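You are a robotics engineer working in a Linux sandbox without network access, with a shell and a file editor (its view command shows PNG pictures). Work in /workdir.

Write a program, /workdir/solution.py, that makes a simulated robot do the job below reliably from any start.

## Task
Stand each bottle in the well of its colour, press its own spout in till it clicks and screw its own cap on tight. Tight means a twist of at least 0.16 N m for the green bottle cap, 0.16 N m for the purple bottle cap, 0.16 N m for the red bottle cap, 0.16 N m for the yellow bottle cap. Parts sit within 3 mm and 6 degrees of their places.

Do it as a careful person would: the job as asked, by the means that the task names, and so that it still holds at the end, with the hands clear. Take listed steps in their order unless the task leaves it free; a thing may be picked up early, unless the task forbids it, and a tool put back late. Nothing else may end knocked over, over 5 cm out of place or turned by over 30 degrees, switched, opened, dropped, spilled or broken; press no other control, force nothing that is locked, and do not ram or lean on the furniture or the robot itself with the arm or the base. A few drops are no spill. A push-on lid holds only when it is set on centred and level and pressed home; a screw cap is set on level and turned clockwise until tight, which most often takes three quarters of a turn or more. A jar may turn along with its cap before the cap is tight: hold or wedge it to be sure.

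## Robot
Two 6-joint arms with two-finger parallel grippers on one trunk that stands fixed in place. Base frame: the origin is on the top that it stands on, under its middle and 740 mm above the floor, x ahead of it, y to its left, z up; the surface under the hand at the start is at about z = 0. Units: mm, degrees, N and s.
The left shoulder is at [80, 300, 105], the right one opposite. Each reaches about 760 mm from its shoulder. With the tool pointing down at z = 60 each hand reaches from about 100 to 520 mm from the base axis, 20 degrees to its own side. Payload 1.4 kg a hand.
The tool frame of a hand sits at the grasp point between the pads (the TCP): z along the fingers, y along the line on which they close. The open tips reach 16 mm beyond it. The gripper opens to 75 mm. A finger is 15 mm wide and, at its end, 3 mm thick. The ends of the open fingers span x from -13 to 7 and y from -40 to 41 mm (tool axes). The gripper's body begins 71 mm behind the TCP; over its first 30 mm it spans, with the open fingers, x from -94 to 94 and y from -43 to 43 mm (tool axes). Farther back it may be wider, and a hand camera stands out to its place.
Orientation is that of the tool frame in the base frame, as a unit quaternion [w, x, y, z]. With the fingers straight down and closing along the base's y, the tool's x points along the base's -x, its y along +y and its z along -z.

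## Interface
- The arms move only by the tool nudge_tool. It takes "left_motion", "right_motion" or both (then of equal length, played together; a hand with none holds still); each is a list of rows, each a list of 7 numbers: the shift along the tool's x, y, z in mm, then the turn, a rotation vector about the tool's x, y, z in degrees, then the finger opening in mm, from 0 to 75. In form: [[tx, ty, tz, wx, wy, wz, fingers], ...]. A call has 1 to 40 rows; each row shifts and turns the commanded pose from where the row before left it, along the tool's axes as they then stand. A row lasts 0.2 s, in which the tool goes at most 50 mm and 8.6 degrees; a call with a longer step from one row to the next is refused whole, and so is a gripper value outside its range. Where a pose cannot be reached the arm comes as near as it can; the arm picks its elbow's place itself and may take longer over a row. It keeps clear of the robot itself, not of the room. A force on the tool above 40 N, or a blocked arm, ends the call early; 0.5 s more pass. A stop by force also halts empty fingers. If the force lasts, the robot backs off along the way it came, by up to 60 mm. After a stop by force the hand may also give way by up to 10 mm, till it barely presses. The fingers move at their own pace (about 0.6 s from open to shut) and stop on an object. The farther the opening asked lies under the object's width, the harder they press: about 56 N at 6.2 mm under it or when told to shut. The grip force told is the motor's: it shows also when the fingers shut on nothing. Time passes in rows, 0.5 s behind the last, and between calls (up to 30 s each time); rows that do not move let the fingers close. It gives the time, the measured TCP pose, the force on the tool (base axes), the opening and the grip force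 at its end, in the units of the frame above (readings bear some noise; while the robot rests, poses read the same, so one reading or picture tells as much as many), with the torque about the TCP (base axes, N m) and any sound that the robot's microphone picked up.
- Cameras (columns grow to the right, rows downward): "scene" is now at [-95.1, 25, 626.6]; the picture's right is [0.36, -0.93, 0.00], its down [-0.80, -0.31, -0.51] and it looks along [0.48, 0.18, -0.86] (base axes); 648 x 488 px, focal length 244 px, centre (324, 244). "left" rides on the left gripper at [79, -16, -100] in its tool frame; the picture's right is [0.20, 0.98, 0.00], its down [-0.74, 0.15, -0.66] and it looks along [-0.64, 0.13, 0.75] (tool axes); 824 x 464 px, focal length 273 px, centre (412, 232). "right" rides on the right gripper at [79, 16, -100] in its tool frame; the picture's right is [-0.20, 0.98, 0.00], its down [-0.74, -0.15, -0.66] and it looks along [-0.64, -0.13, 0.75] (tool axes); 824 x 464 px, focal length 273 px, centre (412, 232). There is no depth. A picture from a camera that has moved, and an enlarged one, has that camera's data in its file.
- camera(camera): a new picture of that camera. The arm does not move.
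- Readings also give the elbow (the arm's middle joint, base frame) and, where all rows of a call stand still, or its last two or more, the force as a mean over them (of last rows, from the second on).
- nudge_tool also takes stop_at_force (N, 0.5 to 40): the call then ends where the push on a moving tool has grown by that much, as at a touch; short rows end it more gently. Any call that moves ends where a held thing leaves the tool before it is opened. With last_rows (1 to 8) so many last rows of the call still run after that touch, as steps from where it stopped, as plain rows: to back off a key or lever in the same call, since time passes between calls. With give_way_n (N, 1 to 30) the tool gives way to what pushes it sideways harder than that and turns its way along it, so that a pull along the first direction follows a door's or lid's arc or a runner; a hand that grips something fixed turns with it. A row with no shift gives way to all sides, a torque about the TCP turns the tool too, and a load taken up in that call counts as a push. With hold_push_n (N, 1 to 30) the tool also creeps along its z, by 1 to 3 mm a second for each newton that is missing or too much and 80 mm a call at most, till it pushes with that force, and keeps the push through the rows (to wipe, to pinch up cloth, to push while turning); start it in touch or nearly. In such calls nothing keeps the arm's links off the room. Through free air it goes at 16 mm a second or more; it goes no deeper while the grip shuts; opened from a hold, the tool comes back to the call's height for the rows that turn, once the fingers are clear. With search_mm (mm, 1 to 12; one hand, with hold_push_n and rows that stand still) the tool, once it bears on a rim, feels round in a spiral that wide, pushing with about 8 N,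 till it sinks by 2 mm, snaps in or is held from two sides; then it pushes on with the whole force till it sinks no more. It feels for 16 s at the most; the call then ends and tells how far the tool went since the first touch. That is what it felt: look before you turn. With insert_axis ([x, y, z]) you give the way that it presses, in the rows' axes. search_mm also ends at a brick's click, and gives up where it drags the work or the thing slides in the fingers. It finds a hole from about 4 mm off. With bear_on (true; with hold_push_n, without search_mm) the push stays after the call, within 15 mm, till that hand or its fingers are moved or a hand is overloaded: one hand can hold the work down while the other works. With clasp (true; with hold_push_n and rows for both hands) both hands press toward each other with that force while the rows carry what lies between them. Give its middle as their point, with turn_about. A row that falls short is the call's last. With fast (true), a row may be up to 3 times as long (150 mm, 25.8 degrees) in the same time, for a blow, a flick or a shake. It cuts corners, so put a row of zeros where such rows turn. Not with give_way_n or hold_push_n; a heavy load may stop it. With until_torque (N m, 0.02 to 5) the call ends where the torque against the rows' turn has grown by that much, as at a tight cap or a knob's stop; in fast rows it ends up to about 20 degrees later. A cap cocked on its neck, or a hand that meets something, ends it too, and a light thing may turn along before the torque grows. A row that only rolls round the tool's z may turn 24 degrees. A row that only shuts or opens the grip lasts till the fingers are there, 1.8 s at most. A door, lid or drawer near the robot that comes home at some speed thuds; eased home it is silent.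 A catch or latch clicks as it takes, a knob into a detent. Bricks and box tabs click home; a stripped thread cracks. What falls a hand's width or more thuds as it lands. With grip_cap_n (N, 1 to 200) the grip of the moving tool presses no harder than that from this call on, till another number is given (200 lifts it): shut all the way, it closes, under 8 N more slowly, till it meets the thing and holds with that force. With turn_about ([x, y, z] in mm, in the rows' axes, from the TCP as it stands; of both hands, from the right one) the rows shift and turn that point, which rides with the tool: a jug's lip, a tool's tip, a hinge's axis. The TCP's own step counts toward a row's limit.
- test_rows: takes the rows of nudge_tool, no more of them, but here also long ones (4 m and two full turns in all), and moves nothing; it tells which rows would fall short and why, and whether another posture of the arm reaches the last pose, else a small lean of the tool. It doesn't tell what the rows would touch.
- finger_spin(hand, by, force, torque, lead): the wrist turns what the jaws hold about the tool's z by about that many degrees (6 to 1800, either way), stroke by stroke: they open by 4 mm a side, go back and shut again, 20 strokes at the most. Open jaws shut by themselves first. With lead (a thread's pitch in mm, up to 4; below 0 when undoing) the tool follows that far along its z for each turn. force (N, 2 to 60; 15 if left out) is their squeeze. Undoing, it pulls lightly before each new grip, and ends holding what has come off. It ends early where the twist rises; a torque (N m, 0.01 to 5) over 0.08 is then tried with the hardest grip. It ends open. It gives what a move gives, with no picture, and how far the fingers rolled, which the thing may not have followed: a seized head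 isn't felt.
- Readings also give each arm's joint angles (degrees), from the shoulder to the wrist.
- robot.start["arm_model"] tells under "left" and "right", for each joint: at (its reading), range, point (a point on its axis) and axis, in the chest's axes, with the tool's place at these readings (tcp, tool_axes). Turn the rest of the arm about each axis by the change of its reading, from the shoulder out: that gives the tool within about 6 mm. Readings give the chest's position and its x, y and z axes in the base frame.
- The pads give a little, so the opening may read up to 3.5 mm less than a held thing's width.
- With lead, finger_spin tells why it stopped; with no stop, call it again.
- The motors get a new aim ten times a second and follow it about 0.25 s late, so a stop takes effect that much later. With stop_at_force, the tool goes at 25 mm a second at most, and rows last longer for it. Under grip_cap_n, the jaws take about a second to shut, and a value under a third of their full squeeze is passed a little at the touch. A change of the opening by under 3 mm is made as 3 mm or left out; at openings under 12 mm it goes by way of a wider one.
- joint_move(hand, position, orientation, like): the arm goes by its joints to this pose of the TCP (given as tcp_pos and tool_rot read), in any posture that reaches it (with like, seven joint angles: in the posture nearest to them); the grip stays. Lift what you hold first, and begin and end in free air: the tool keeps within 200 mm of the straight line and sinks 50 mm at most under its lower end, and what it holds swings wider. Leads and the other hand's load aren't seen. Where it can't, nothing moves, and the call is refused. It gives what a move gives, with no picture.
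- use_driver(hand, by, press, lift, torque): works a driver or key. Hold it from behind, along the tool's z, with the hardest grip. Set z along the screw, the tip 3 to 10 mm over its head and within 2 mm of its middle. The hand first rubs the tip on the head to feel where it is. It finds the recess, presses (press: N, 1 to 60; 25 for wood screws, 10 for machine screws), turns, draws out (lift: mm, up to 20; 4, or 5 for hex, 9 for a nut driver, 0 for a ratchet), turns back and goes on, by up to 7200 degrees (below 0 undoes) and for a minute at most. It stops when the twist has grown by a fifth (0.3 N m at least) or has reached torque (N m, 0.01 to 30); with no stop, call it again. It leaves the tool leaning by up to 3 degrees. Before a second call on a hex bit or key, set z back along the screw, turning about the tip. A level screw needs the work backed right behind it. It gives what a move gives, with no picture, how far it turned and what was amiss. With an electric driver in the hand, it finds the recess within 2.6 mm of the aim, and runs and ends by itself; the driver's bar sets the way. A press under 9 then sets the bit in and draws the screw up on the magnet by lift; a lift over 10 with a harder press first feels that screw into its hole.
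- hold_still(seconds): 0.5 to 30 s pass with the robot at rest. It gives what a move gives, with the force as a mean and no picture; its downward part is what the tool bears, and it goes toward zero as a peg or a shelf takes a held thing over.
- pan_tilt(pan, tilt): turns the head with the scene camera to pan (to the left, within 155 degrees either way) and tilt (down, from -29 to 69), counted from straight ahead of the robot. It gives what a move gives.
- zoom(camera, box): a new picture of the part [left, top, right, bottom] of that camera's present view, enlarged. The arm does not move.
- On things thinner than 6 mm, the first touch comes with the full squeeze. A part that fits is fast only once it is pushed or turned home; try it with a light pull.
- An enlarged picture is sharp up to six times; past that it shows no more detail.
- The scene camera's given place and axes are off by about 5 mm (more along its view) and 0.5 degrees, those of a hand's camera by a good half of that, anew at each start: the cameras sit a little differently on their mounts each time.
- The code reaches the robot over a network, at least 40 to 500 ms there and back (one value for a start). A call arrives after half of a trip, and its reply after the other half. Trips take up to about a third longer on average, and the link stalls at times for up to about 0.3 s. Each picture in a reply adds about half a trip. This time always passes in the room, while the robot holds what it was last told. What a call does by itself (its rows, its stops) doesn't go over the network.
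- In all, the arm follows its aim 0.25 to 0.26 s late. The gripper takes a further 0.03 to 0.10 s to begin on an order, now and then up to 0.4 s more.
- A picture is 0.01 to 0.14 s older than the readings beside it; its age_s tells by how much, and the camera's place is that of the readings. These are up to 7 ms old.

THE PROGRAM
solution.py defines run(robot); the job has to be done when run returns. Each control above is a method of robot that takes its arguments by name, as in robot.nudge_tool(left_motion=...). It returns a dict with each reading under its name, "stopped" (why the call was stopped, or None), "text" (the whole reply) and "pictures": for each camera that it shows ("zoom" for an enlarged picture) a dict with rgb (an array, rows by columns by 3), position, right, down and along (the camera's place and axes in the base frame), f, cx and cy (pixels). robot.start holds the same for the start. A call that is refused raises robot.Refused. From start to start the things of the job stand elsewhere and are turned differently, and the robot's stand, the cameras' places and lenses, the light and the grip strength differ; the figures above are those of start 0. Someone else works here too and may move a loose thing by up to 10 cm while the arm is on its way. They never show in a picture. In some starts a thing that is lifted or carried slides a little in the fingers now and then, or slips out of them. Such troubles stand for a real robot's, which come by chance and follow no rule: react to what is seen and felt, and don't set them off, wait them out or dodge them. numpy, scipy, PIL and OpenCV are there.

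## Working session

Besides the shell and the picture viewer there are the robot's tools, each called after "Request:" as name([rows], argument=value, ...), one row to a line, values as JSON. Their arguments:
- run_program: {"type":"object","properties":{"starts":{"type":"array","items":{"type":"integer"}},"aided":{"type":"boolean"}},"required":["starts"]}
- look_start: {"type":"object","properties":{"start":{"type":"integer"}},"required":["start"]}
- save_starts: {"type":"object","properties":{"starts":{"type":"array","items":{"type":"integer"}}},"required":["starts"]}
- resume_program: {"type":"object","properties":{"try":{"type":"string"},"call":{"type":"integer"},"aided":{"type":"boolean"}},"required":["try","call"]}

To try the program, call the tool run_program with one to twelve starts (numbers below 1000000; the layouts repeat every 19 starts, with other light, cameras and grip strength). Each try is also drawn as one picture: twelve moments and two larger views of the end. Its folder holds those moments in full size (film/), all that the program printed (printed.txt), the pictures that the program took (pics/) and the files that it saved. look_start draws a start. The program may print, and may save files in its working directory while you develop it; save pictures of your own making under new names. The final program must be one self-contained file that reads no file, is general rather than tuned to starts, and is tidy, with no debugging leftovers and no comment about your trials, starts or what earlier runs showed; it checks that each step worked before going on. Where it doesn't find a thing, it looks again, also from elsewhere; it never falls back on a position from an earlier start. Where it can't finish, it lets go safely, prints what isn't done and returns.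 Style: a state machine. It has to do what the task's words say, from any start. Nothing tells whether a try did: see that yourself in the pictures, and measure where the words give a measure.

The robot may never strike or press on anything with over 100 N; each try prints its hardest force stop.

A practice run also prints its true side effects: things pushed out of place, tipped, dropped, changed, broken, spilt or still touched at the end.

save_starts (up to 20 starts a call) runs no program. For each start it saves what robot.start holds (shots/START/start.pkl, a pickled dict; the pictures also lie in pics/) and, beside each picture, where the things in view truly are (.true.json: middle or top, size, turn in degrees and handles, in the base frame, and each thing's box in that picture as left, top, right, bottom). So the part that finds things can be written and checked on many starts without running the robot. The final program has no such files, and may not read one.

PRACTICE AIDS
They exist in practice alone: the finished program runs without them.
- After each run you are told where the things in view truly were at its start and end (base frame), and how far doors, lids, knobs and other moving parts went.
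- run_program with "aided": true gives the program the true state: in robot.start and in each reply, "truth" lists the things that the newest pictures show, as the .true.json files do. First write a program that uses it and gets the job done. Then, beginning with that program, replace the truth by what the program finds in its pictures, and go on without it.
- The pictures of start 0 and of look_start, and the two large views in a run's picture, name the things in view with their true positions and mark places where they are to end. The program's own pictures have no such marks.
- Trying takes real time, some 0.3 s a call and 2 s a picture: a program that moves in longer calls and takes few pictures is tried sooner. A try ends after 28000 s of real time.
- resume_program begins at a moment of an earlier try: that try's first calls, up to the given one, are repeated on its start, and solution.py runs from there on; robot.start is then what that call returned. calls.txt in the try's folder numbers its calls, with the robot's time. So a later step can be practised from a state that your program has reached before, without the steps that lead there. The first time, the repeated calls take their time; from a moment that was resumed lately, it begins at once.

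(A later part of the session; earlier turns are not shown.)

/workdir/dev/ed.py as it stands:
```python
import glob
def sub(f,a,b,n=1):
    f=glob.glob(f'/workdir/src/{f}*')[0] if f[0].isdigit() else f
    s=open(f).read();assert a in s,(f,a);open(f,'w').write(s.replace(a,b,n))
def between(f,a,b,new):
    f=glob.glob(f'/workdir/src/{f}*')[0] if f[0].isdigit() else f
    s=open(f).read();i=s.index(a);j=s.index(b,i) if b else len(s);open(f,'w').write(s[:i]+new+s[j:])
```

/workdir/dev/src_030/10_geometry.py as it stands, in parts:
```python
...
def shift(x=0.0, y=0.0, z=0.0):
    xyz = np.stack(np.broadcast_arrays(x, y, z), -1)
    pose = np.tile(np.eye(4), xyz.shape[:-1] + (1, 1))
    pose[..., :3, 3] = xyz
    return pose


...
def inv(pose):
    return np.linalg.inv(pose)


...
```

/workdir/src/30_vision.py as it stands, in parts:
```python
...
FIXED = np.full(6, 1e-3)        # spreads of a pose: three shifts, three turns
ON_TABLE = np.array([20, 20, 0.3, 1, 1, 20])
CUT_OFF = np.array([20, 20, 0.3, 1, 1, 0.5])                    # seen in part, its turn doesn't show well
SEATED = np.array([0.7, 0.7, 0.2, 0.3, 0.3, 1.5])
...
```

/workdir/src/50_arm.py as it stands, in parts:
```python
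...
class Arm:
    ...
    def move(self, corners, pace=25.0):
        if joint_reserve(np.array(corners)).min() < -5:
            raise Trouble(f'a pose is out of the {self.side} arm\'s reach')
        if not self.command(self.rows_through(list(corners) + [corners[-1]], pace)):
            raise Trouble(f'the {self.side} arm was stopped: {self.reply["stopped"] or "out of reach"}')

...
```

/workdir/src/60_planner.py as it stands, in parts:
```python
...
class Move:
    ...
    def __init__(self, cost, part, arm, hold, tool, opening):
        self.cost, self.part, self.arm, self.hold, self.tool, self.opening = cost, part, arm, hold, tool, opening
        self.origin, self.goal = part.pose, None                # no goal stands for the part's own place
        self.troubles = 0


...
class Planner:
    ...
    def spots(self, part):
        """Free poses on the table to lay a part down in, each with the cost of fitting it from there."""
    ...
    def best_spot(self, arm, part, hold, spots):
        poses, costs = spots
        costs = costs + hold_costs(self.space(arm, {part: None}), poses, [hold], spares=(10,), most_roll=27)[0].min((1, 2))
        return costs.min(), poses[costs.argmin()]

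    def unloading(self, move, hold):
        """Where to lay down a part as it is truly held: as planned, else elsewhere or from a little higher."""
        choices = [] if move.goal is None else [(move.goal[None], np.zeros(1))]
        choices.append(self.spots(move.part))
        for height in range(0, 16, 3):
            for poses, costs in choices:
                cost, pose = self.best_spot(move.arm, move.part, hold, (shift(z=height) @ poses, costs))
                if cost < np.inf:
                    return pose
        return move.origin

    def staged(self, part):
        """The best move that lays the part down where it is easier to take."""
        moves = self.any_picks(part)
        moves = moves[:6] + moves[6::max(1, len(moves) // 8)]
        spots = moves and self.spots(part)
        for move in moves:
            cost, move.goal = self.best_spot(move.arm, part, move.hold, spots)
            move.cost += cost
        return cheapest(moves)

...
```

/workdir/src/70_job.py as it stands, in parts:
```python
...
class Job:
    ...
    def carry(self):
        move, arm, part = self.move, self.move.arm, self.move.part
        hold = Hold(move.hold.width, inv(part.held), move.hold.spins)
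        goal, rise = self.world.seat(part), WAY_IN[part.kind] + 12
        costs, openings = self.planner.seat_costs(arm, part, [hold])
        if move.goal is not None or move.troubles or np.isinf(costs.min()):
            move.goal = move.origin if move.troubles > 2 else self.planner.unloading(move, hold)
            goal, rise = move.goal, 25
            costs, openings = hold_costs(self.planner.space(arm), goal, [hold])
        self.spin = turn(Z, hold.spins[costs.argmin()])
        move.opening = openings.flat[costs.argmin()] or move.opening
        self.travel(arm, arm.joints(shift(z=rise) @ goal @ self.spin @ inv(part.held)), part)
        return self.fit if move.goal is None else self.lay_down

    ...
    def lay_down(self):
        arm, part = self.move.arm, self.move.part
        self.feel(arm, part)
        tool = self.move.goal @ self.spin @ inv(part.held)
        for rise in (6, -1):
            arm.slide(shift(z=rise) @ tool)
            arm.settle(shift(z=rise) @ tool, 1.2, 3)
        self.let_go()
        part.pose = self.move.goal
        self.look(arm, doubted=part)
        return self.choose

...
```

View /workdir/v/m.png

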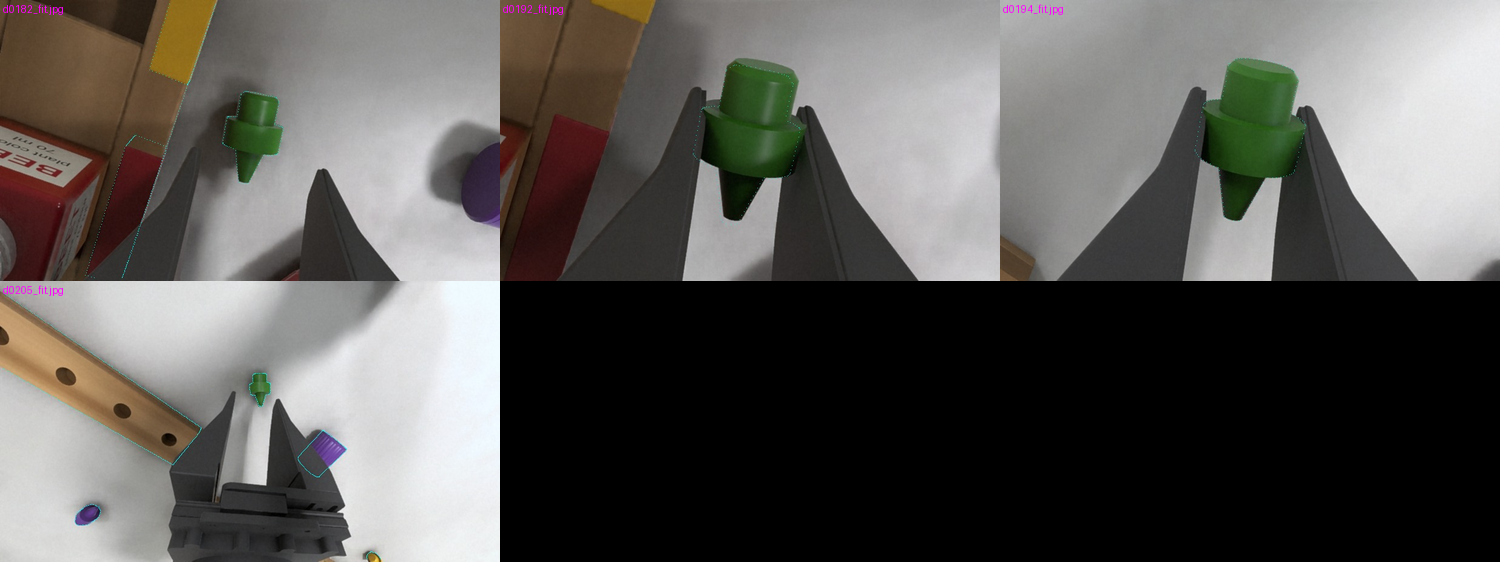

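```bash
cd /workdir && cat > /tmp/e.py <<'EOF'
exec(open('dev/ed.py').read())
sub('30',"ON_TABLE = np.array([20, 20, 0.3, 1, 1, 20])","ON_TABLE = np.array([20, 20, 0.1, 0.1, 0.1, 20])")
sub('30',"CUT_OFF = np.array([20, 20, 0.3, 1, 1, 0.5])    ","CUT_OFF = np.array([20, 20, 0.1, 0.1, 0.1, 0.5])")
sub('60',"""        self.origin, self.goal = part.pose, None                # no goal stands for the part's own place
""","""        self.origin, self.goal = part.pose, None                # no goal stands for the part's own place
        self.drop = 0                                           # how far above its goal it is let go
""")
between('60',"    def unloading(self, move, hold):","    def staged(",'''    def unloading(self, move, hold):
        """Where to lay down a part as it is truly held, and from how high: as planned, else elsewhere."""
        choices = [] if move.goal is None else [(move.goal[None], np.zeros(1))]
        choices.append(self.spots(move.part))
        for drop in range(0, 16, 3):
            for poses, costs in choices:
                cost, pose = self.best_spot(move.arm, move.part, hold, (shift(z=drop) @ poses, costs))
                if cost < np.inf:
                    return shift(z=-drop) @ pose, drop
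        return move.origin, 0

''')
sub('70',"""            move.goal = move.origin if move.troubles > 2 else self.planner.unloading(move, hold)
            goal, rise = move.goal, 25
""","""            move.goal, move.drop = (move.origin, 0) if move.troubles > 2 else self.planner.unloading(move, hold)
            goal, rise = shift(z=move.drop) @ move.goal, 25
""")
sub('70',"        tool = self.move.goal @ self.spin @ inv(part.held)\n","        tool = shift(z=self.move.drop) @ self.move.goal @ self.spin @ inv(part.held)\n")
sub('70',"        part.pose = self.move.goal\n","        part.pose = self.move.goal @ self.spin\n")
EOF
python /tmp/e.py; grep -n "CUT_OFF =" src/30*; python build.py --stop "all(b.done for b in job.world.of_kind('bottle')) or G['n']>330"
```

```text
10:CUT_OFF = np.array([20, 20, 0.1, 0.1, 0.1, 0.5])                # seen in part, its turn doesn't show well
```

Request:
run_program(starts=[42,61,80,99])

```text
start 42: the program ran to its end; ended at 453 s after 276 calls; force stops 0; side effects: none; picture: runs/034_start42/film.png
truly, at the start (base frame, mm): green bottle middle [294.0, 461.0, 44.0], turned 31.0 degrees; purple bottle middle [659.0, 442.0, 44.0], turned -116.0 degrees; red bottle middle [363.0, 351.0, 44.0], turned 180.0 degrees; green spout middle [297.0, 141.0, 11.0], turned -116.0 degrees; green bottle cap middle [560.0, 96.0, 16.0], turned 51.0 degrees; purple spout middle [324.0, -50.0, 11.0], turned -56.0 degrees; purple bottle cap middle [264.0, 241.0, 16.0], turned 139.0 degrees; red spout middle [492.0, 9.0, 11.0], turned -106.0 degrees; red bottle cap middle [359.0, 249.0, 16.0], turned 14.0 degrees; yellow spout middle [509.0, 365.0, 11.0], turned -144.0 degrees; yellow bottle cap middle [237.0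, -170.0, 16.0], turned -142.0 degrees; spout board middle [175.0, 23.0, 8.0], turned -135.0 degrees; bottle leaflet middle [675.0, -52.0, 133.0], turned -141.0 degrees
truly, at the end (base frame, mm): green bottle middle [528.0, 261.0, 52.0], turned -45.0 degrees; purple bottle middle [477.0, 211.0, 52.0], turned -135.0 degrees; red bottle middle [427.0, 160.0, 52.0], turned 135.0 degrees; yellow bottle middle [374.0, 109.0, 52.0], turned 45.0 degrees; green spout middle [137.0, 108.0, 10.0], turned -135.0 degrees; green bottle cap middle [560.0, 96.0, 16.0], turned 51.0 degrees; purple spout middle [324.0, -50.0, 11.0], turned -56.0 degrees; purple bottle cap middle [264.0, 241.0, 16.0], turned 139.0 degrees; red spout middle [492.0, 9.0, 11.0], turned -106.0 degrees; red bottle cap middle [359.0, 249.0, 16.0], turned 14.0 degrees; yellow spout middle [509.0, 365.0, 11.0], turned -144.0 degrees; yellow bottle cap middle [237.0, -170.0, 16.0], turned -142.0 degrees; spout board middle [175.0, 23.0, 8.0], turned -135.0 degrees; bottle leaflet middle [675.0, -52.0, 133.0], turned -141.0 degrees
calls 276 done gb pb rb yb

start 61: the program ran to its end; ended at 551 s after 343 calls; force stops 0; side effects: none; picture: runs/034_start61/film.png
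truly, at the start (base frame, mm): green bottle middle [294.0, 461.0, 44.0], turned 31.0 degrees; purple bottle middle [659.0, 442.0, 44.0], turned -116.0 degrees; red bottle middle [363.0, 351.0, 44.0], turned 180.0 degrees; green spout middle [297.0, 141.0, 11.0], turned -116.0 degrees; green bottle cap middle [560.0, 96.0, 16.0], turned 51.0 degrees; purple spout middle [324.0, -50.0, 11.0], turned -56.0 degrees; purple bottle cap middle [264.0, 241.0, 16.0], turned 139.0 degrees; red spout middle [492.0, 9.0, 11.0], turned -106.0 degrees; red bottle cap middle [359.0, 249.0, 16.0], turned 14.0 degrees; yellow spout middle [509.0, 365.0, 11.0], turned -144.0 degrees; yellow bottle cap middle [237.0, -170.0, 16.0], turned -142.0 degrees; spout board middle [175.0, 23.0, 8.0], turned -135.0 degrees; bottle leaflet middle [675.0, -52.0, 133.0], turned -141.0 degrees
truly, at the end (base frame, mm): green bottle middle [527.0, 261.0, 52.0], turned -45.0 degrees; purple bottle middle [477.0, 210.0, 52.0], turned -136.0 degrees; red bottle middle [426.0, 160.0, 52.0], turned 134.0 degrees; yellow bottle middle [883.0, 436.0, 18.0], turned -122.0 degrees; green spout middle [527.0, 261.0, 102.0], turned 155.0 degrees; green bottle cap middle [560.0, 96.0, 16.0], turned 51.0 degrees; purple spout middle [324.0, -50.0, 11.0], turned -56.0 degrees; purple bottle cap middle [264.0, 241.0, 16.0], turned 139.0 degrees; red spout middle [492.0, 9.0, 11.0], turned -106.0 degrees; red bottle cap middle [359.0, 249.0, 16.0], turned 14.0 degrees; yellow spout middle [509.0, 365.0, 11.0], turned -144.0 degrees; yellow bottle cap middle [237.0, -170.0, 16.0], turned -142.0 degrees; bottle leaflet middle [675.0, -52.0, 133.0], turned -141.0 degrees
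grasp: the fingers closed to 0.0 mm on the yellow bottle
choose: no way to take the yellow bottle
choose: no way to take the yellow bottle
choose: no way to take the yellow bottle
choose: no way to take the yellow bottle
calls 343 done gb pb rb gs

start 80: the program ran to its end; ended at 621 s after 338 calls; force stops 0; side effects: paste purple spout is still touched; picture: runs/034_start80/film.png
truly, at the start (base frame, mm): green bottle middle [294.0, 461.0, 44.0], turned 31.0 degrees; purple bottle middle [659.0, 442.0, 44.0], turned -116.0 degrees; red bottle middle [363.0, 351.0, 44.0], turned 180.0 degrees; green spout middle [297.0, 141.0, 11.0], turned -116.0 degrees; green bottle cap middle [560.0, 96.0, 16.0], turned 51.0 degrees; purple spout middle [324.0, -50.0, 11.0], turned -56.0 degrees; purple bottle cap middle [264.0, 241.0, 16.0], turned 139.0 degrees; red spout middle [492.0, 9.0, 11.0], turned -106.0 degrees; red bottle cap middle [359.0, 249.0, 16.0], turned 14.0 degrees; yellow spout middle [509.0, 365.0, 11.0], turned -144.0 degrees; yellow bottle cap middle [237.0, -170.0, 16.0], turned -142.0 degrees; spout board middle [175.0, 23.0, 8.0], turned -135.0 degrees; bottle leaflet middle [675.0, -52.0, 133.0], turned -141.0 degrees
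truly, at the end (base frame, mm): green bottle middle [527.0, 261.0, 52.0], turned -45.0 degrees; purple bottle middle [478.0, 211.0, 52.0], turned -135.0 degrees; red bottle middle [425.0, 160.0, 52.0], turned 135.0 degrees; yellow bottle middle [895.0, 424.0, 18.0], turned 71.0 degrees; green spout middle [527.0, 261.0, 102.0], turned 143.0 degrees; green bottle cap middle [560.0, 96.0, 16.0], turned 51.0 degrees; purple spout middle [322.0, -47.0, 40.0], turned 175.0 degrees; purple bottle cap middle [264.0, 241.0, 16.0], turned 139.0 degrees; red spout middle [492.0, 9.0, 11.0], turned -106.0 degrees; red bottle cap middle [359.0, 249.0, 16.0], turned 14.0 degrees; yellow spout middle [509.0, 365.0, 11.0], turned -144.0 degrees; yellow bottle cap middle [237.0, -170.0, 16.0], turned -142.0 degrees; spout board middle [175.0, 23.0, 8.0], turned -135.0 degrees; bottle leaflet middle [675.0, -52.0, 133.0], turned -141.0 degrees
carry: the left arm has no free way
carry: the left arm has no free way
carry: the left arm has no free way
carry: the left arm has no free way
carry: the left arm has no free way
choose: no way to take the yellow bottle
choose: no way to take the yellow bottle
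choose: no way to take the yellow bottle
choose: no way to take the yellow bottle
calls 338 done gb pb rb gs

start 99: the program ran to its end; ended at 556 s after 333 calls; force stops 0; side effects: none; picture: runs/034_start99/film.png
truly, at the start (base frame, mm): green bottle middle [294.0, 461.0, 44.0], turned 31.0 degrees; purple bottle middle [659.0, 442.0, 44.0], turned -116.0 degrees; red bottle middle [363.0, 351.0, 44.0], turned 180.0 degrees; green spout middle [297.0, 141.0, 11.0], turned -116.0 degrees; green bottle cap middle [560.0, 96.0, 16.0], turned 51.0 degrees; purple spout middle [324.0, -50.0, 11.0], turned -56.0 degrees; purple bottle cap middle [264.0, 241.0, 16.0], turned 139.0 degrees; red spout middle [492.0, 9.0, 11.0], turned -106.0 degrees; red bottle cap middle [359.0, 249.0, 16.0], turned 14.0 degrees; yellow spout middle [509.0, 365.0, 11.0], turned -144.0 degrees; yellow bottle cap middle [237.0, -170.0, 16.0], turned -142.0 degrees; spout board middle [175.0, 23.0, 8.0], turned -135.0 degrees; bottle leaflet middle [675.0, -52.0, 133.0], turned -141.0 degrees
truly, at the end (base frame, mm): green bottle middle [528.0, 262.0, 52.0], turned -45.0 degrees; purple bottle middle [476.0, 211.0, 52.0], turned -133.0 degrees; red bottle middle [426.0, 161.0, 52.0], turned 135.0 degrees; yellow bottle middle [888.0, 427.0, 18.0], turned 127.0 degrees; green spout middle [528.0, 262.0, 104.0], turned 146.0 degrees; green bottle cap middle [560.0, 96.0, 16.0], turned 51.0 degrees; purple spout middle [324.0, -50.0, 11.0], turned -56.0 degrees; purple bottle cap middle [264.0, 241.0, 16.0], turned 139.0 degrees; red spout middle [492.0, 9.0, 11.0], turned -106.0 degrees; red bottle cap middle [359.0, 249.0, 16.0], turned 14.0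 degrees; yellow spout middle [509.0, 365.0, 11.0], turned -144.0 degrees; yellow bottle cap middle [237.0, -170.0, 16.0], turned -142.0 degrees; bottle leaflet middle [675.0, -52.0, 133.0], turned -141.0 degrees; spout board middle [175.0, 23.0, 8.0], turned -135.0 degrees
grasp: the fingers closed to 0.0 mm on the yellow bottle
choose: no way to take the yellow bottle
choose: no way to take the yellow bottle
choose: no way to take the yellow bottle
calls 333 done gb pb rb
```

```bash
cd /workdir && ls && wc -l src/*.py && ls dev runs | head -100
```

```text
build.py
data
dev
pics
runs
shots
solution.py
src
start0
v
  109 src/10_geometry.py
  140 src/20_things.py
  318 src/30_vision.py
  193 src/40_world.py
  248 src/50_arm.py
  437 src/60_planner.py
  494 src/70_job.py
 1939 total
dev:
ba.pkl
ba.py
c0.py
collect.py
debug.py
ed.py
err.py
err2.py
g0.py
g1.py
k0.py
kin.py
l0.py
lib.py
mont.py
p1.py
p2.py
p3.py
pairs.py
show.sh
sol_023.py
sol_030.py
src_023
src_029
src_030
st.py
t_b.py
t_cap.py
t_far.py
t_far2.py
t_far3.py
t_far4.py
t_far5.py
t_far6.py
t_far7.py
t_far8.py
t_feel.py
t_feel2.py
t_feelv.py
t_look.py
t_map.py
t_mount.py
t_neck.py
t_plan.py
t_plan2.py
t_plan3.py
t_press.py
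t_reach.py
t_seq.py
t_skew.py
t_survey.py
t_way.py
t_way2.py
vis.py
x1.py
x_cap.py
x_far.py
x_grid.py
x_screw.py
x_search.py

runs:
002_start1
003_start0
004_start3
005_start0
006_start12
007_start0
007_start1
007_start10
007_start11
007_start2
007_start3
007_start4
007_start5
007_start6
007_start7
007_start8
007_start9
008_start12
008_start13
008_start14
008_start15
008_start16
008_start17
008_start18
009_start6
010_start6
011_start6
012_start6
013_start6
014_start6
015_start6
016_start6
017_start6
018_start6
019_start6
020_start6
021_start6
```

```bash
cd /workdir && cat src/70_job.py
```

```text
# ---------------------------------------------------------------- the job

SCENE_DOUBT = np.diag([4, 4, 7, 0.5, 0.5, 0.5])**2
GRIPPED = np.array([2, 0.5, 2, 1, 1.5, 1])
SLID = np.array([4, 0.6, 4, 2, 8, 2])
SWINGS_IN_HAND = np.vstack([turn(Y, range(-60, 61, 20)), turn(Z, (-24, -12, 12, 24))])
ON_BOTTLE = np.array([1, 1, 5, 1, 1, 1e-3])
PECKS = (0, -2.5, 2.5, 0, -4.5, 4.5, -1.5, 1.5, -6.5)           # a camera judges distance least well
PRESS_FORCES = (14, 19, 24, 29, 34)
SCREW_GRIP = 30                 # N; with this the fingers slip before the thread can come to harm
SNUG, TIGHT = 0.09, 0.28        # N m beyond what a loose cap takes; the job asks for 0.16
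NEAR_SIGHT = 330.0              # beyond this the head's camera places a part better than a hand's
MOST_TROUBLES = 40


class Job:
    """A state machine: each state is a method that returns the next state."""

    def __init__(self, robot):
        self.robot = robot
        self.world = World()
        self.arms = [Arm(robot, side) for side in ('left', 'right')]
        self.planner = Planner(self.world, self.arms)
        self.head = camera_pose(robot.start['pictures']['scene'])
        self.head_mount = np.eye(4)                             # how far its camera is from that
        self.white = white_of(robot.start['pictures']['scene']['rgb'])
        self.move = None                                        # what a hand is busy with
        self.part = None                                        # set on its bottle, and not yet fast
        self.spin = np.eye(4)                                   # how the held part is to be turned
        self.troubles = 0

    def run(self):
        state = self.fold
        while state:
            state = self.step(state)

    def step(self, state):
        try:
            return state()
        except Exception as trouble:
            print(f'{state.__name__}: {trouble}')
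            self.troubles += 1
            return self.recover if self.troubles < MOST_TROUBLES + 8 else self.report

    # ------------------------------------------------------------ looking and travelling

    def scene_view(self, picture):
        view = View(picture, self.white, camera_pose(picture) @ self.head_mount)
        for arm in self.arms:
            boxes = [apply(at, grid(*np.outer(half, [-1, 1]))) for at, half, _ in arm.solids(arm.q)]
            view.wipe(view.labels, [(boxes, DARK | PLAIN)], np.eye(4), 10)
        return view

    def scan(self):
        """Searches all that the head's camera sees, in nine enlarged parts."""
        width, height = self.robot.start['pictures']['scene']['rgb'].shape[1::-1]
        boxes = [[left, top, left + width // 3, top + height // 3 + 1]
                 for top in (0, height // 3, height - height // 3 - 1) for left in range(0, width, width // 3)]
        view = self.scene_view(stitch([self.robot.zoom(camera='scene', box=box)['pictures']['zoom'] for box in boxes]))
        first = self.world.rack.pose is None
        self.world.find_fixtures(view)
        if self.world.rack.pose is not None:
            if not first:
                view.pose = self.world.sight(view, SCENE_DOUBT).camera
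            self.world.update(view)
            if first:
                self.head_mount = inv(view.pose) @ self.world.sight(view, SCENE_DOUBT, np.inf, LEVEL).camera

    def lookouts(self, arm, points, count, least_dip=38):
        """Postures to look from; they keep above any bottle that may stand there unseen."""
        unseen = any(thing.kind == 'bottle' for thing in self.world.missing())
        return lookouts(self.planner.space(arm), points, NECK_TOP + 15 if unseen else 35, count, least_dip)

    def vantages(self):
        """Looks from one place after another: from the hands, past the arms, with the head turned."""
        for arm in self.planner.able:
            points = apply(self.world.rack.pose, grid([-420, -210, 0, 210, 420], [-190, 0, 190], [0]))
            nearer = points[points[:, Y] * arm.sign > -60]
            for point in sorted(nearer, key=lambda point: norm(point - arm.base[:3, 3])):
                postures = self.lookouts(arm, [point], 1500)
                if len(postures):
                    self.travel(arm, min(postures, key=lambda q: norm(q - arm.q)))
                    yield self.look(arm)
            self.park(arm)
        for arm in self.arms:
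            self.travel(arm, arm.first_q)
        yield self.scan()
        pan, pitch = self.robot.start['head pan, tilt']
        for arm, aside in zip(self.arms, (45, -45)):
            self.park(arm)
            self.robot.pan_tilt(pan=pan + aside, tilt=pitch)
            self.scan()
            self.robot.pan_tilt(pan=pan, tilt=pitch)
            yield

    def glance(self):
        """Checks with the head's camera that the loose parts are still where they were."""
        points = [thing.middle for thing in self.world.things()]
        view = self.scene_view(take_picture(self.robot, 'scene', self.head, points, 110))
        view.pose = self.world.sight(view, SCENE_DOUBT / 9).camera
        self.world.update(view)

    def look(self, arm, points=None, margin=0.0, doubted=None):
        """Takes a picture from the hand, and learns from it where the hand and the parts are."""
        arm.forget_posture()
        view = arm.view(points, margin)
        if all(part.held is None for part in self.world.parts.values()):
            self.world.update(view, doubted, NEAR_SIGHT)
        fit = self.world.sight(view, arm.camera_doubt(arm.q)[1], NEAR_SIGHT)
        arm.learn(fit)
        view.pose = fit.camera
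        return view

    def travel(self, arm, goal, load=None, gaps=(25, 14, 8, 3)):
        space = self.planner.space(arm, load=load, now=True)
        for gap in gaps:
            path = space.route(goal, arm.width if load else max(arm.width, arm.opening), gap)
            if path is not None:
                return arm.follow(path)
        raise Trouble(f'the {arm.side} arm has no free way')

    def park(self, arm):
        arm.parking = self.planner.parking(arm)
        if not arm.parked:
            self.travel(arm, arm.parking)

    # ------------------------------------------------------------ states

    def fold(self):
        """Draws both arms back, out of the head camera's view."""
        for arm in self.arms:
            arm.follow([np.append(arm.q[0], FOLDED[1:]), arm.parking])
        return self.survey

    def survey(self):
        self.scan()
        return self.choose if all(thing.colour for thing in self.world.missing()) else self.search

    def search(self):
        self.move = None
        for thing in self.world.missing():
            thing.searches += bool(self.planner.able) or not thing.colour
        for _ in self.vantages():
            if not self.world.missing():
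                break
        return self.choose

    def choose(self):
        """Draws the arms back, looks over the table and decides what comes next."""
        self.move = None
        for arm in self.arms:
            self.park(arm)
        parts = self.world.due()
        if not parts or self.troubles >= MOST_TROUBLES:
            return self.report
        if self.world.rack.pose is None:
            return self.search if self.world.rack.searches < 2 else self.report
        self.glance()
        if any(not arm.calibrated and arm.calibrations < 2 for arm in self.arms):
            return self.calibrate
        if not self.planner.able:
            return self.report
        if any(thing.searches < (3 if thing in parts else 1) for thing in self.world.missing()):
            return self.search
        parts = [part for part in parts if part.pose is not None]
        for part in parts:
            if part.placed:
                part.tries += 1
                self.part = part
                return self.press if part.kind == 'spout' else self.screw
        self.move = self.planner.choose(parts)
        if not self.move:
            for part in parts:
                part.tries += 2
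                part.forget()
            raise Trouble('no way to take the ' + ' or the '.join(part.name for part in parts))
        self.move.part.tries += 1
        return self.approach

    def calibrate(self):
        """Looks at the rack from several postures, to learn an arm's errors."""
        arm = min((arm for arm in self.arms if not arm.calibrated), key=lambda arm: arm.calibrations)
        arm.calibrations += 1
        rack = self.world.rack
        postures = self.lookouts(arm, apply(rack.pose, grid([-60, 0, 60], [0], [20])), 8000)
        learnt = 0
        for choice in np.array_split(postures, 10) if len(postures) >= 10 else ():
            best = max(choice[:30], key=lambda q: np.linalg.slogdet(arm.camera_doubt(q)[1])[1] * bool(learnt)
                       - norm(q - arm.q) / 100)
            self.travel(arm, best, gaps=(30, 20))
            if not arm.mount_known:
                arm.find_mount()
            arm.forget_posture()
            view, doubt = arm.view(apply(rack.pose, rack.shape.pieces[0]), 60), arm.camera_doubt(arm.q)[1]
            first = likely_step(view, [thing for thing in self.world.things() if thing is not self.world.leaflet], doubt)
            fit = Fit(view, [(rack, rack.pose, FIXED)], doubt, (6, 4, 3, 2, 1, 1), first)
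            if arm.mount_known and fit.agreement[0] > 0.35:
                arm.learn(fit)
                learnt += 1
                view.pose = fit.camera
                self.world.update(view, within=NEAR_SIGHT)
                if learnt == 6:
                    arm.calibrated = True
                    return self.choose
        raise Trouble(f'the {arm.side} camera does not make out the rack')

    def replan(self):
        """Plans the move again with what the hand has seen. Gives how far its tool turned, if it still works."""
        old = self.move
        self.move = None if old.part.pose is None else self.planner.revised(old)
        return self.move and norm(untwist(inv(old.tool) @ self.move.tool)[3:])

    def approach(self):
        """Goes above the part and looks at it, first from farther off."""
        arm, part = self.move.arm, self.move.part
        arm.grip(OPEN)
        far = np.vstack([arm.joints(raised(self.move.tool, np.array([90, 75, 60]), back)) for back in (0.5, 1, 1.5)])
        far = far[(self.planner.space(arm).gaps(far, OPEN) > 10) & (far[:, 2] > STRETCHED) & arm.sees(far, part.middle)]
        if not len(far):
            far = self.lookouts(arm, [part.middle], 12000, 20)
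            far = far[np.argsort(norm((far - arm.joints(self.move.tool)) * JOINT_TRAVEL))]
        if len(far):
            self.travel(arm, far[0])
            self.look(arm, doubted=part)
            if self.replan() is None:
                return self.choose
        for _ in range(3):
            arm.grip(self.move.opening)
            self.travel(arm, arm.joints(raised(self.move.tool, RISES[-1], 0.5)))
            self.look(arm, part.middle, part.shape.height / 2 + 35, doubted=part)
            turned = self.replan()
            if turned is None:
                return self.choose
            if turned < 8:
                return self.grasp
        raise Trouble(f'the {part.name} keeps moving')

    def grasp(self):
        arm, part, tool, hold = self.move.arm, self.move.part, self.move.tool, self.move.hold
        arm.grip(self.move.opening)
        for rise, tolerance in ((RISES[-1], 1.5), (RISES[-2], 0.8), (5, 1.0), (0, 1.0)):
            arm.slide(raised(tool, rise, 0.5))
            arm.settle(raised(tool, rise, 0.5), tolerance, 4)
        arm.grip(0, grip_cap_n=200)
        if not -4 < arm.width - hold.width < 2.5:
            raise Trouble(f'the fingers closed to {arm.width} mm on the {part.name}')
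        part.held = shift(*(inv(arm.pose) @ tool)[:3, 3] * [1, 0, 1]) @ hold.held
        arm.slide(raised(tool, RISES[-1], 0.5))
        self.feel(arm, part, first=True)
        return self.carry

    def holding(self):
        return self.move.part.held is not None and self.move.arm.width > self.move.hold.width - 6

    def check_grip(self):
        if not self.holding():
            raise Trouble(f'the {self.move.part.name} has slipped out')

    def feel(self, arm, part, first=False):
        """Finds how the part sits in the fingers, taking it to have slid only if that shows clearly.

        Seen end on, its sides mirror the room, and its distance from the camera always shows only faintly.
        """
        self.check_grip()
        view = arm.view(apply(arm.pose @ part.held, np.vstack(part.shape.pieces)), 12)
        view.pose = arm.mount
        line = apply(part.held, part.shape.middle) - arm.mount[:3, 3]
        line /= norm(line)
        fits = [Fit(view, [(part, part.held, GRIPPED)], reaches=(2, 1.5, 1, 0.6))]
        for along in (0, -7, 7) if abs(line @ part.held[:3, Z]) < 0.8 else ():
            fits.append(Fit(view, [(part, part.held @ shift(z=along), SLID)], reaches=(5, 3, 2, 1, 0.6)))
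        if max(fit.agreement[0] for fit in fits) < 0.22:
            swung = [Fit(view, [(part, swing @ part.held @ shift(z=along), SLID)], reaches=(5, 3, 2, 1, 0.6))
                     for swing in SWINGS_IN_HAND for along in (0, -7, 7)]
            fits += [fit for fit in swung if fit.agreement[0] > 0.45]
        best = max(fits, key=lambda fit: fit.agreement[0] + 0.13 * (fit is fits[0]))
        if best.agreement[0] > 0.2:
            farther = line * (line @ apply(best.poses[0] - part.held, part.shape.middle))
            doubt = 0 if best is not fits[0] else 0.5 if first else 1
            part.held = shift(*-doubt * farther) @ best.poses[0]
        part.pose = arm.pose @ part.held

    def carry(self):
        move, arm, part = self.move, self.move.arm, self.move.part
        hold = Hold(move.hold.width, inv(part.held), move.hold.spins)
        goal, rise = self.world.seat(part), WAY_IN[part.kind] + 12
        costs, openings = self.planner.seat_costs(arm, part, [hold])
        if move.goal is not None or move.troubles or np.isinf(costs.min()):
            move.goal, move.drop = (move.origin, 0) if move.troubles > 2 else self.planner.unloading(move, hold)
            goal, rise = shift(z=move.drop) @ move.goal, 25
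            costs, openings = hold_costs(self.planner.space(arm), goal, [hold])
        self.spin = turn(Z, hold.spins[costs.argmin()])
        move.opening = openings.flat[costs.argmin()] or move.opening
        self.travel(arm, arm.joints(shift(z=rise) @ goal @ self.spin @ inv(part.held)), part)
        return self.fit if move.goal is None else self.lay_down

    def let_go(self):
        arm, part = self.move.arm, self.move.part
        self.check_grip()
        arm.relax()
        part.pose, part.held = arm.pose @ part.held, None
        arm.grip(self.move.opening)
        arm.lift()

    def lay_down(self):
        arm, part = self.move.arm, self.move.part
        self.feel(arm, part)
        tool = shift(z=self.move.drop) @ self.move.goal @ self.spin @ inv(part.held)
        for rise in (6, -1):
            arm.slide(shift(z=rise) @ tool)
            arm.settle(shift(z=rise) @ tool, 1.2, 3)
        self.let_go()
        part.pose = self.move.goal @ self.spin
        self.look(arm, doubted=part)
        return self.choose

    def over_seat(self, rise, ahead=0.0, aside=0.0):
        """The tool's pose with the held part above its place; `ahead` is along the camera's view."""
        part = self.move.part
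        pose = shift(z=rise) @ self.world.seat(part) @ self.spin @ inv(part.held)
        across = pose[:3, Y] * [1, 1, 0]
        return shift(*(np.multiply.outer(ahead, np.cross(across, [0, 0, 1])) + np.multiply.outer(aside, across)).T) @ pose

    def lower(self, ahead):
        """Lowers the held part, with a wiggle wherever it is held up. Says whether it got home."""
        arm, home = self.move.arm, HOME[self.move.part.kind]

        def height():
            return (arm.pose - self.over_seat(0))[Z, 3]

        for _ in range(7):
            goal = max(height() - 12, -5)
            arm.slide(self.over_seat(goal, ahead), 3)
            before = height()
            print('  in', ahead, goal, (arm.pose - self.over_seat(0))[:3, 3].round(1), arm.reply[arm.side + '_force'])
            if before > goal + 4 and before > home:
                angle, size = np.arange(30) * np.pi / 3.5, 6 * np.sin(np.linspace(0.3, 3.1, 30))
                path = self.over_seat(before - 4, ahead + size * np.sin(angle), size * np.cos(angle))
                arm.move(arm.joints(path) + arm.bias + arm.lead_for(arm.q, [0, 0, -0.7]))
                print('  wiggled', (arm.pose - self.over_seat(0))[:3, 3].round(1), arm.reply[arm.side + '_force'])
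            if height() <= 4 or height() > max(before - 2.5, goal + 4):
                break
        return height() <= home

    def fit(self):
        """Sets the held part in its place, trying a little nearer and farther if need be."""
        arm, part = self.move.arm, self.move.part
        hover = WAY_IN[part.kind] + 4
        for each in self.arms:
            each.heard = ''
        for attempt, ahead in enumerate(PECKS):
            for rise in (hover + 6, hover) if attempt % 3 == 0 else ():
                arm.slide(self.over_seat(rise))
                arm.settle(self.over_seat(rise), 1.5, 3)
                self.look(arm)
                if rise > hover:
                    self.feel(arm, part)
            arm.slide(self.over_seat(hover, ahead))
            arm.settle(self.over_seat(hover, ahead), 0.6, 4)
            if self.lower(ahead):
                break
        else:
            raise Trouble(f'the {part.name} does not go in')
        arm.slide(self.over_seat(-6, ahead), 3)
        print('  home', (arm.pose - self.over_seat(0))[:3, 3].round(1), arm.reply[arm.side + '_force'])
        self.let_go()
        self.world.place(part, self.spin)
        self.inspect(arm, part)
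        self.part, part.done = part, part.kind == 'bottle'
        return {'bottle': self.choose, 'spout': self.press, 'cap': self.screw}[part.kind]

    def inspect(self, arm, part):
        """Checks that a part is at its place, and gives its height above where it is to end."""
        view = self.look(arm, part.middle, 70)
        fit = Fit(view, [(part, part.pose, ON_BOTTLE)], reaches=(6, 4, 2, 1, 0.6))
        met, bare = probe_shares(view, view.labels, part, fit.poses[0])
        height = (fit.poses[0] - self.world.seat(part))[Z, 3] + RESTS_AT[part.kind] - ENDS_AT[part.kind]
        print('  inspect', part.name, round(met, 2), round(bare, 2), round(fit.agreement[0], 2), round(height, 1))
        if met < 0.2 < bare or fit.agreement[0] < 0.15 and bare > 0.3:
            part.forget()
            raise Trouble(f'the {part.name} is not at its place')
        return height

    def come_over(self, move):
        """Brings the hand over a part that sits at its place, and gives the tool's pose on it."""
        if not move:
            raise Trouble(f'the {self.part.name} is out of reach from above')
        self.move, arm, part = move, move.arm, move.part
        on_part = inv(part.pose) @ move.tool
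        self.park(self.planner.other(arm))
        arm.grip(move.opening)
        self.travel(arm, arm.joints(shift(z=22) @ move.tool))
        self.look(arm)
        self.inspect(arm, part)
        return part.pose @ on_part

    def press(self):
        """Presses on the spout's flange with the fingertips, harder each time, till it clicks."""
        tool = self.come_over(self.planner.pressing(self.part))
        arm, spout = self.move.arm, self.part
        for rise in (16, 4):
            arm.slide(shift(z=rise) @ tool)
            arm.settle(shift(z=rise) @ tool, 0.7)
        arm.slide(shift(z=-2) @ tool, 3)
        q = arm.q
        for force in PRESS_FORCES:
            if not arm.command(arm.rows_through([q + arm.lead_for(q, [0, 0, -force])] * 3, 12)) or 'snap' in arm.heard:
                break
        print('  press', force, arm.reply[arm.side + '_mean force'], (arm.pose - tool)[:3, 3])
        spout.done = any('snap' in each.heard for each in self.arms)
        arm.relax()
        arm.lift()
        self.inspect(arm, spout)
        if not spout.done:
            raise Trouble(f'the {spout.name} did not click')
        return self.choose

    def screw(self):
        """Turns the cap in strokes; once it feels snug, in small steps until the twist shows it tight."""
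        tool = self.come_over(self.planner.screwing(self.part))
        arm, cap, stroke = self.move.arm, self.part, self.move.stroke
        arm.slide(tool)
        arm.settle(tool, 1, 3)
        on_cap, bias, twists = inv(cap.pose) @ tool, arm.bias, [0.05]

        def angle_now():
            return np.degrees(np.arctan2(*(inv(cap.pose) @ arm.pose @ inv(on_cap))[X, [Y, X]]))

        def swing(end, sink, opening, **options):
            start = (angle_now() + 90) % 360 - 90
            angles = np.concatenate([np.linspace(start, end, int(abs(end - start) / 7) + 2), [end] * 3])
            return arm.command(arm.joints(cap.pose @ turn(Z, -angles) @ shift(z=-sink) @ on_cap) + bias, opening, **options)

        snug, twist_felt, turned = False, 0.0, 0
        while turned < 1800 and twist_felt < TIGHT:
            sink = min(PITCH * turned / 360, RESTS_AT['cap'] - ENDS_AT['cap'] - 2)
            swing(0, sink, self.move.opening)
            arm.grip(0, grip_cap_n=SCREW_GRIP)
            if arm.width < self.move.hold.width - 5:
                cap.forget()
                raise Trouble(f'the fingers missed the {cap.name}')
            loose = np.clip(np.median(twists), 0.03, 0.1)
            for angle in range(5, min(stroke, 60) + 1, 5) if snug else ():
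                swing(angle, sink + 3, 0)
                twist_felt = arm.twist_about(cap.middle) - loose
                print('  step', angle, round(twist_felt, 2))
                if twist_felt >= TIGHT:
                    break
            else:
                snug = not swing(stroke, sink + 3, 0, until_torque=0.2)
                if not snug:
                    twists.append(arm.twist_about(cap.middle))
                    snug = twists[-1] - loose > SNUG
            turned += stroke
            print('  twist', turned, round(angle_now()), round(twists[-1], 2), arm.width, snug)
            arm.grip(self.move.opening)
        arm.lift()
        cap.pose = self.world.seat(cap) @ shift(z=-5)
        height = self.inspect(arm, cap)
        if twist_felt < TIGHT or height > 3:
            raise Trouble(f'the {cap.name} is not home: {height:.0f} mm high, {twist_felt:.2f} N m')
        cap.done = True
        return self.choose

    def recover(self):
        """After a step that went wrong: lifts the hand clear, and lays down what it still holds."""
        if not self.move:
            return self.choose
        move, arm, part = self.move, self.move.arm, self.move.part
        move.troubles += 1
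        self.planner.failed.append(move)
        if self.holding() and move.troubles < 5:
            if move.troubles == 1:
                arm.lift()
            else:
                move.goal = None
            return self.carry
        if part.held is not None:
            part.forget()
        self.move = None
        arm.grip(min(max(arm.width + 8, move.opening), OPEN))
        arm.lift()
        self.look(arm)
        return self.choose

    def report(self):
        left = [part.name for part in self.world.parts.values() if not part.done]
        print('Not done: ' + ', '.join(left) if left else 'All bottles stand in their wells, with spouts in and caps tight.')


def run(robot):
    Job(robot).run()
```

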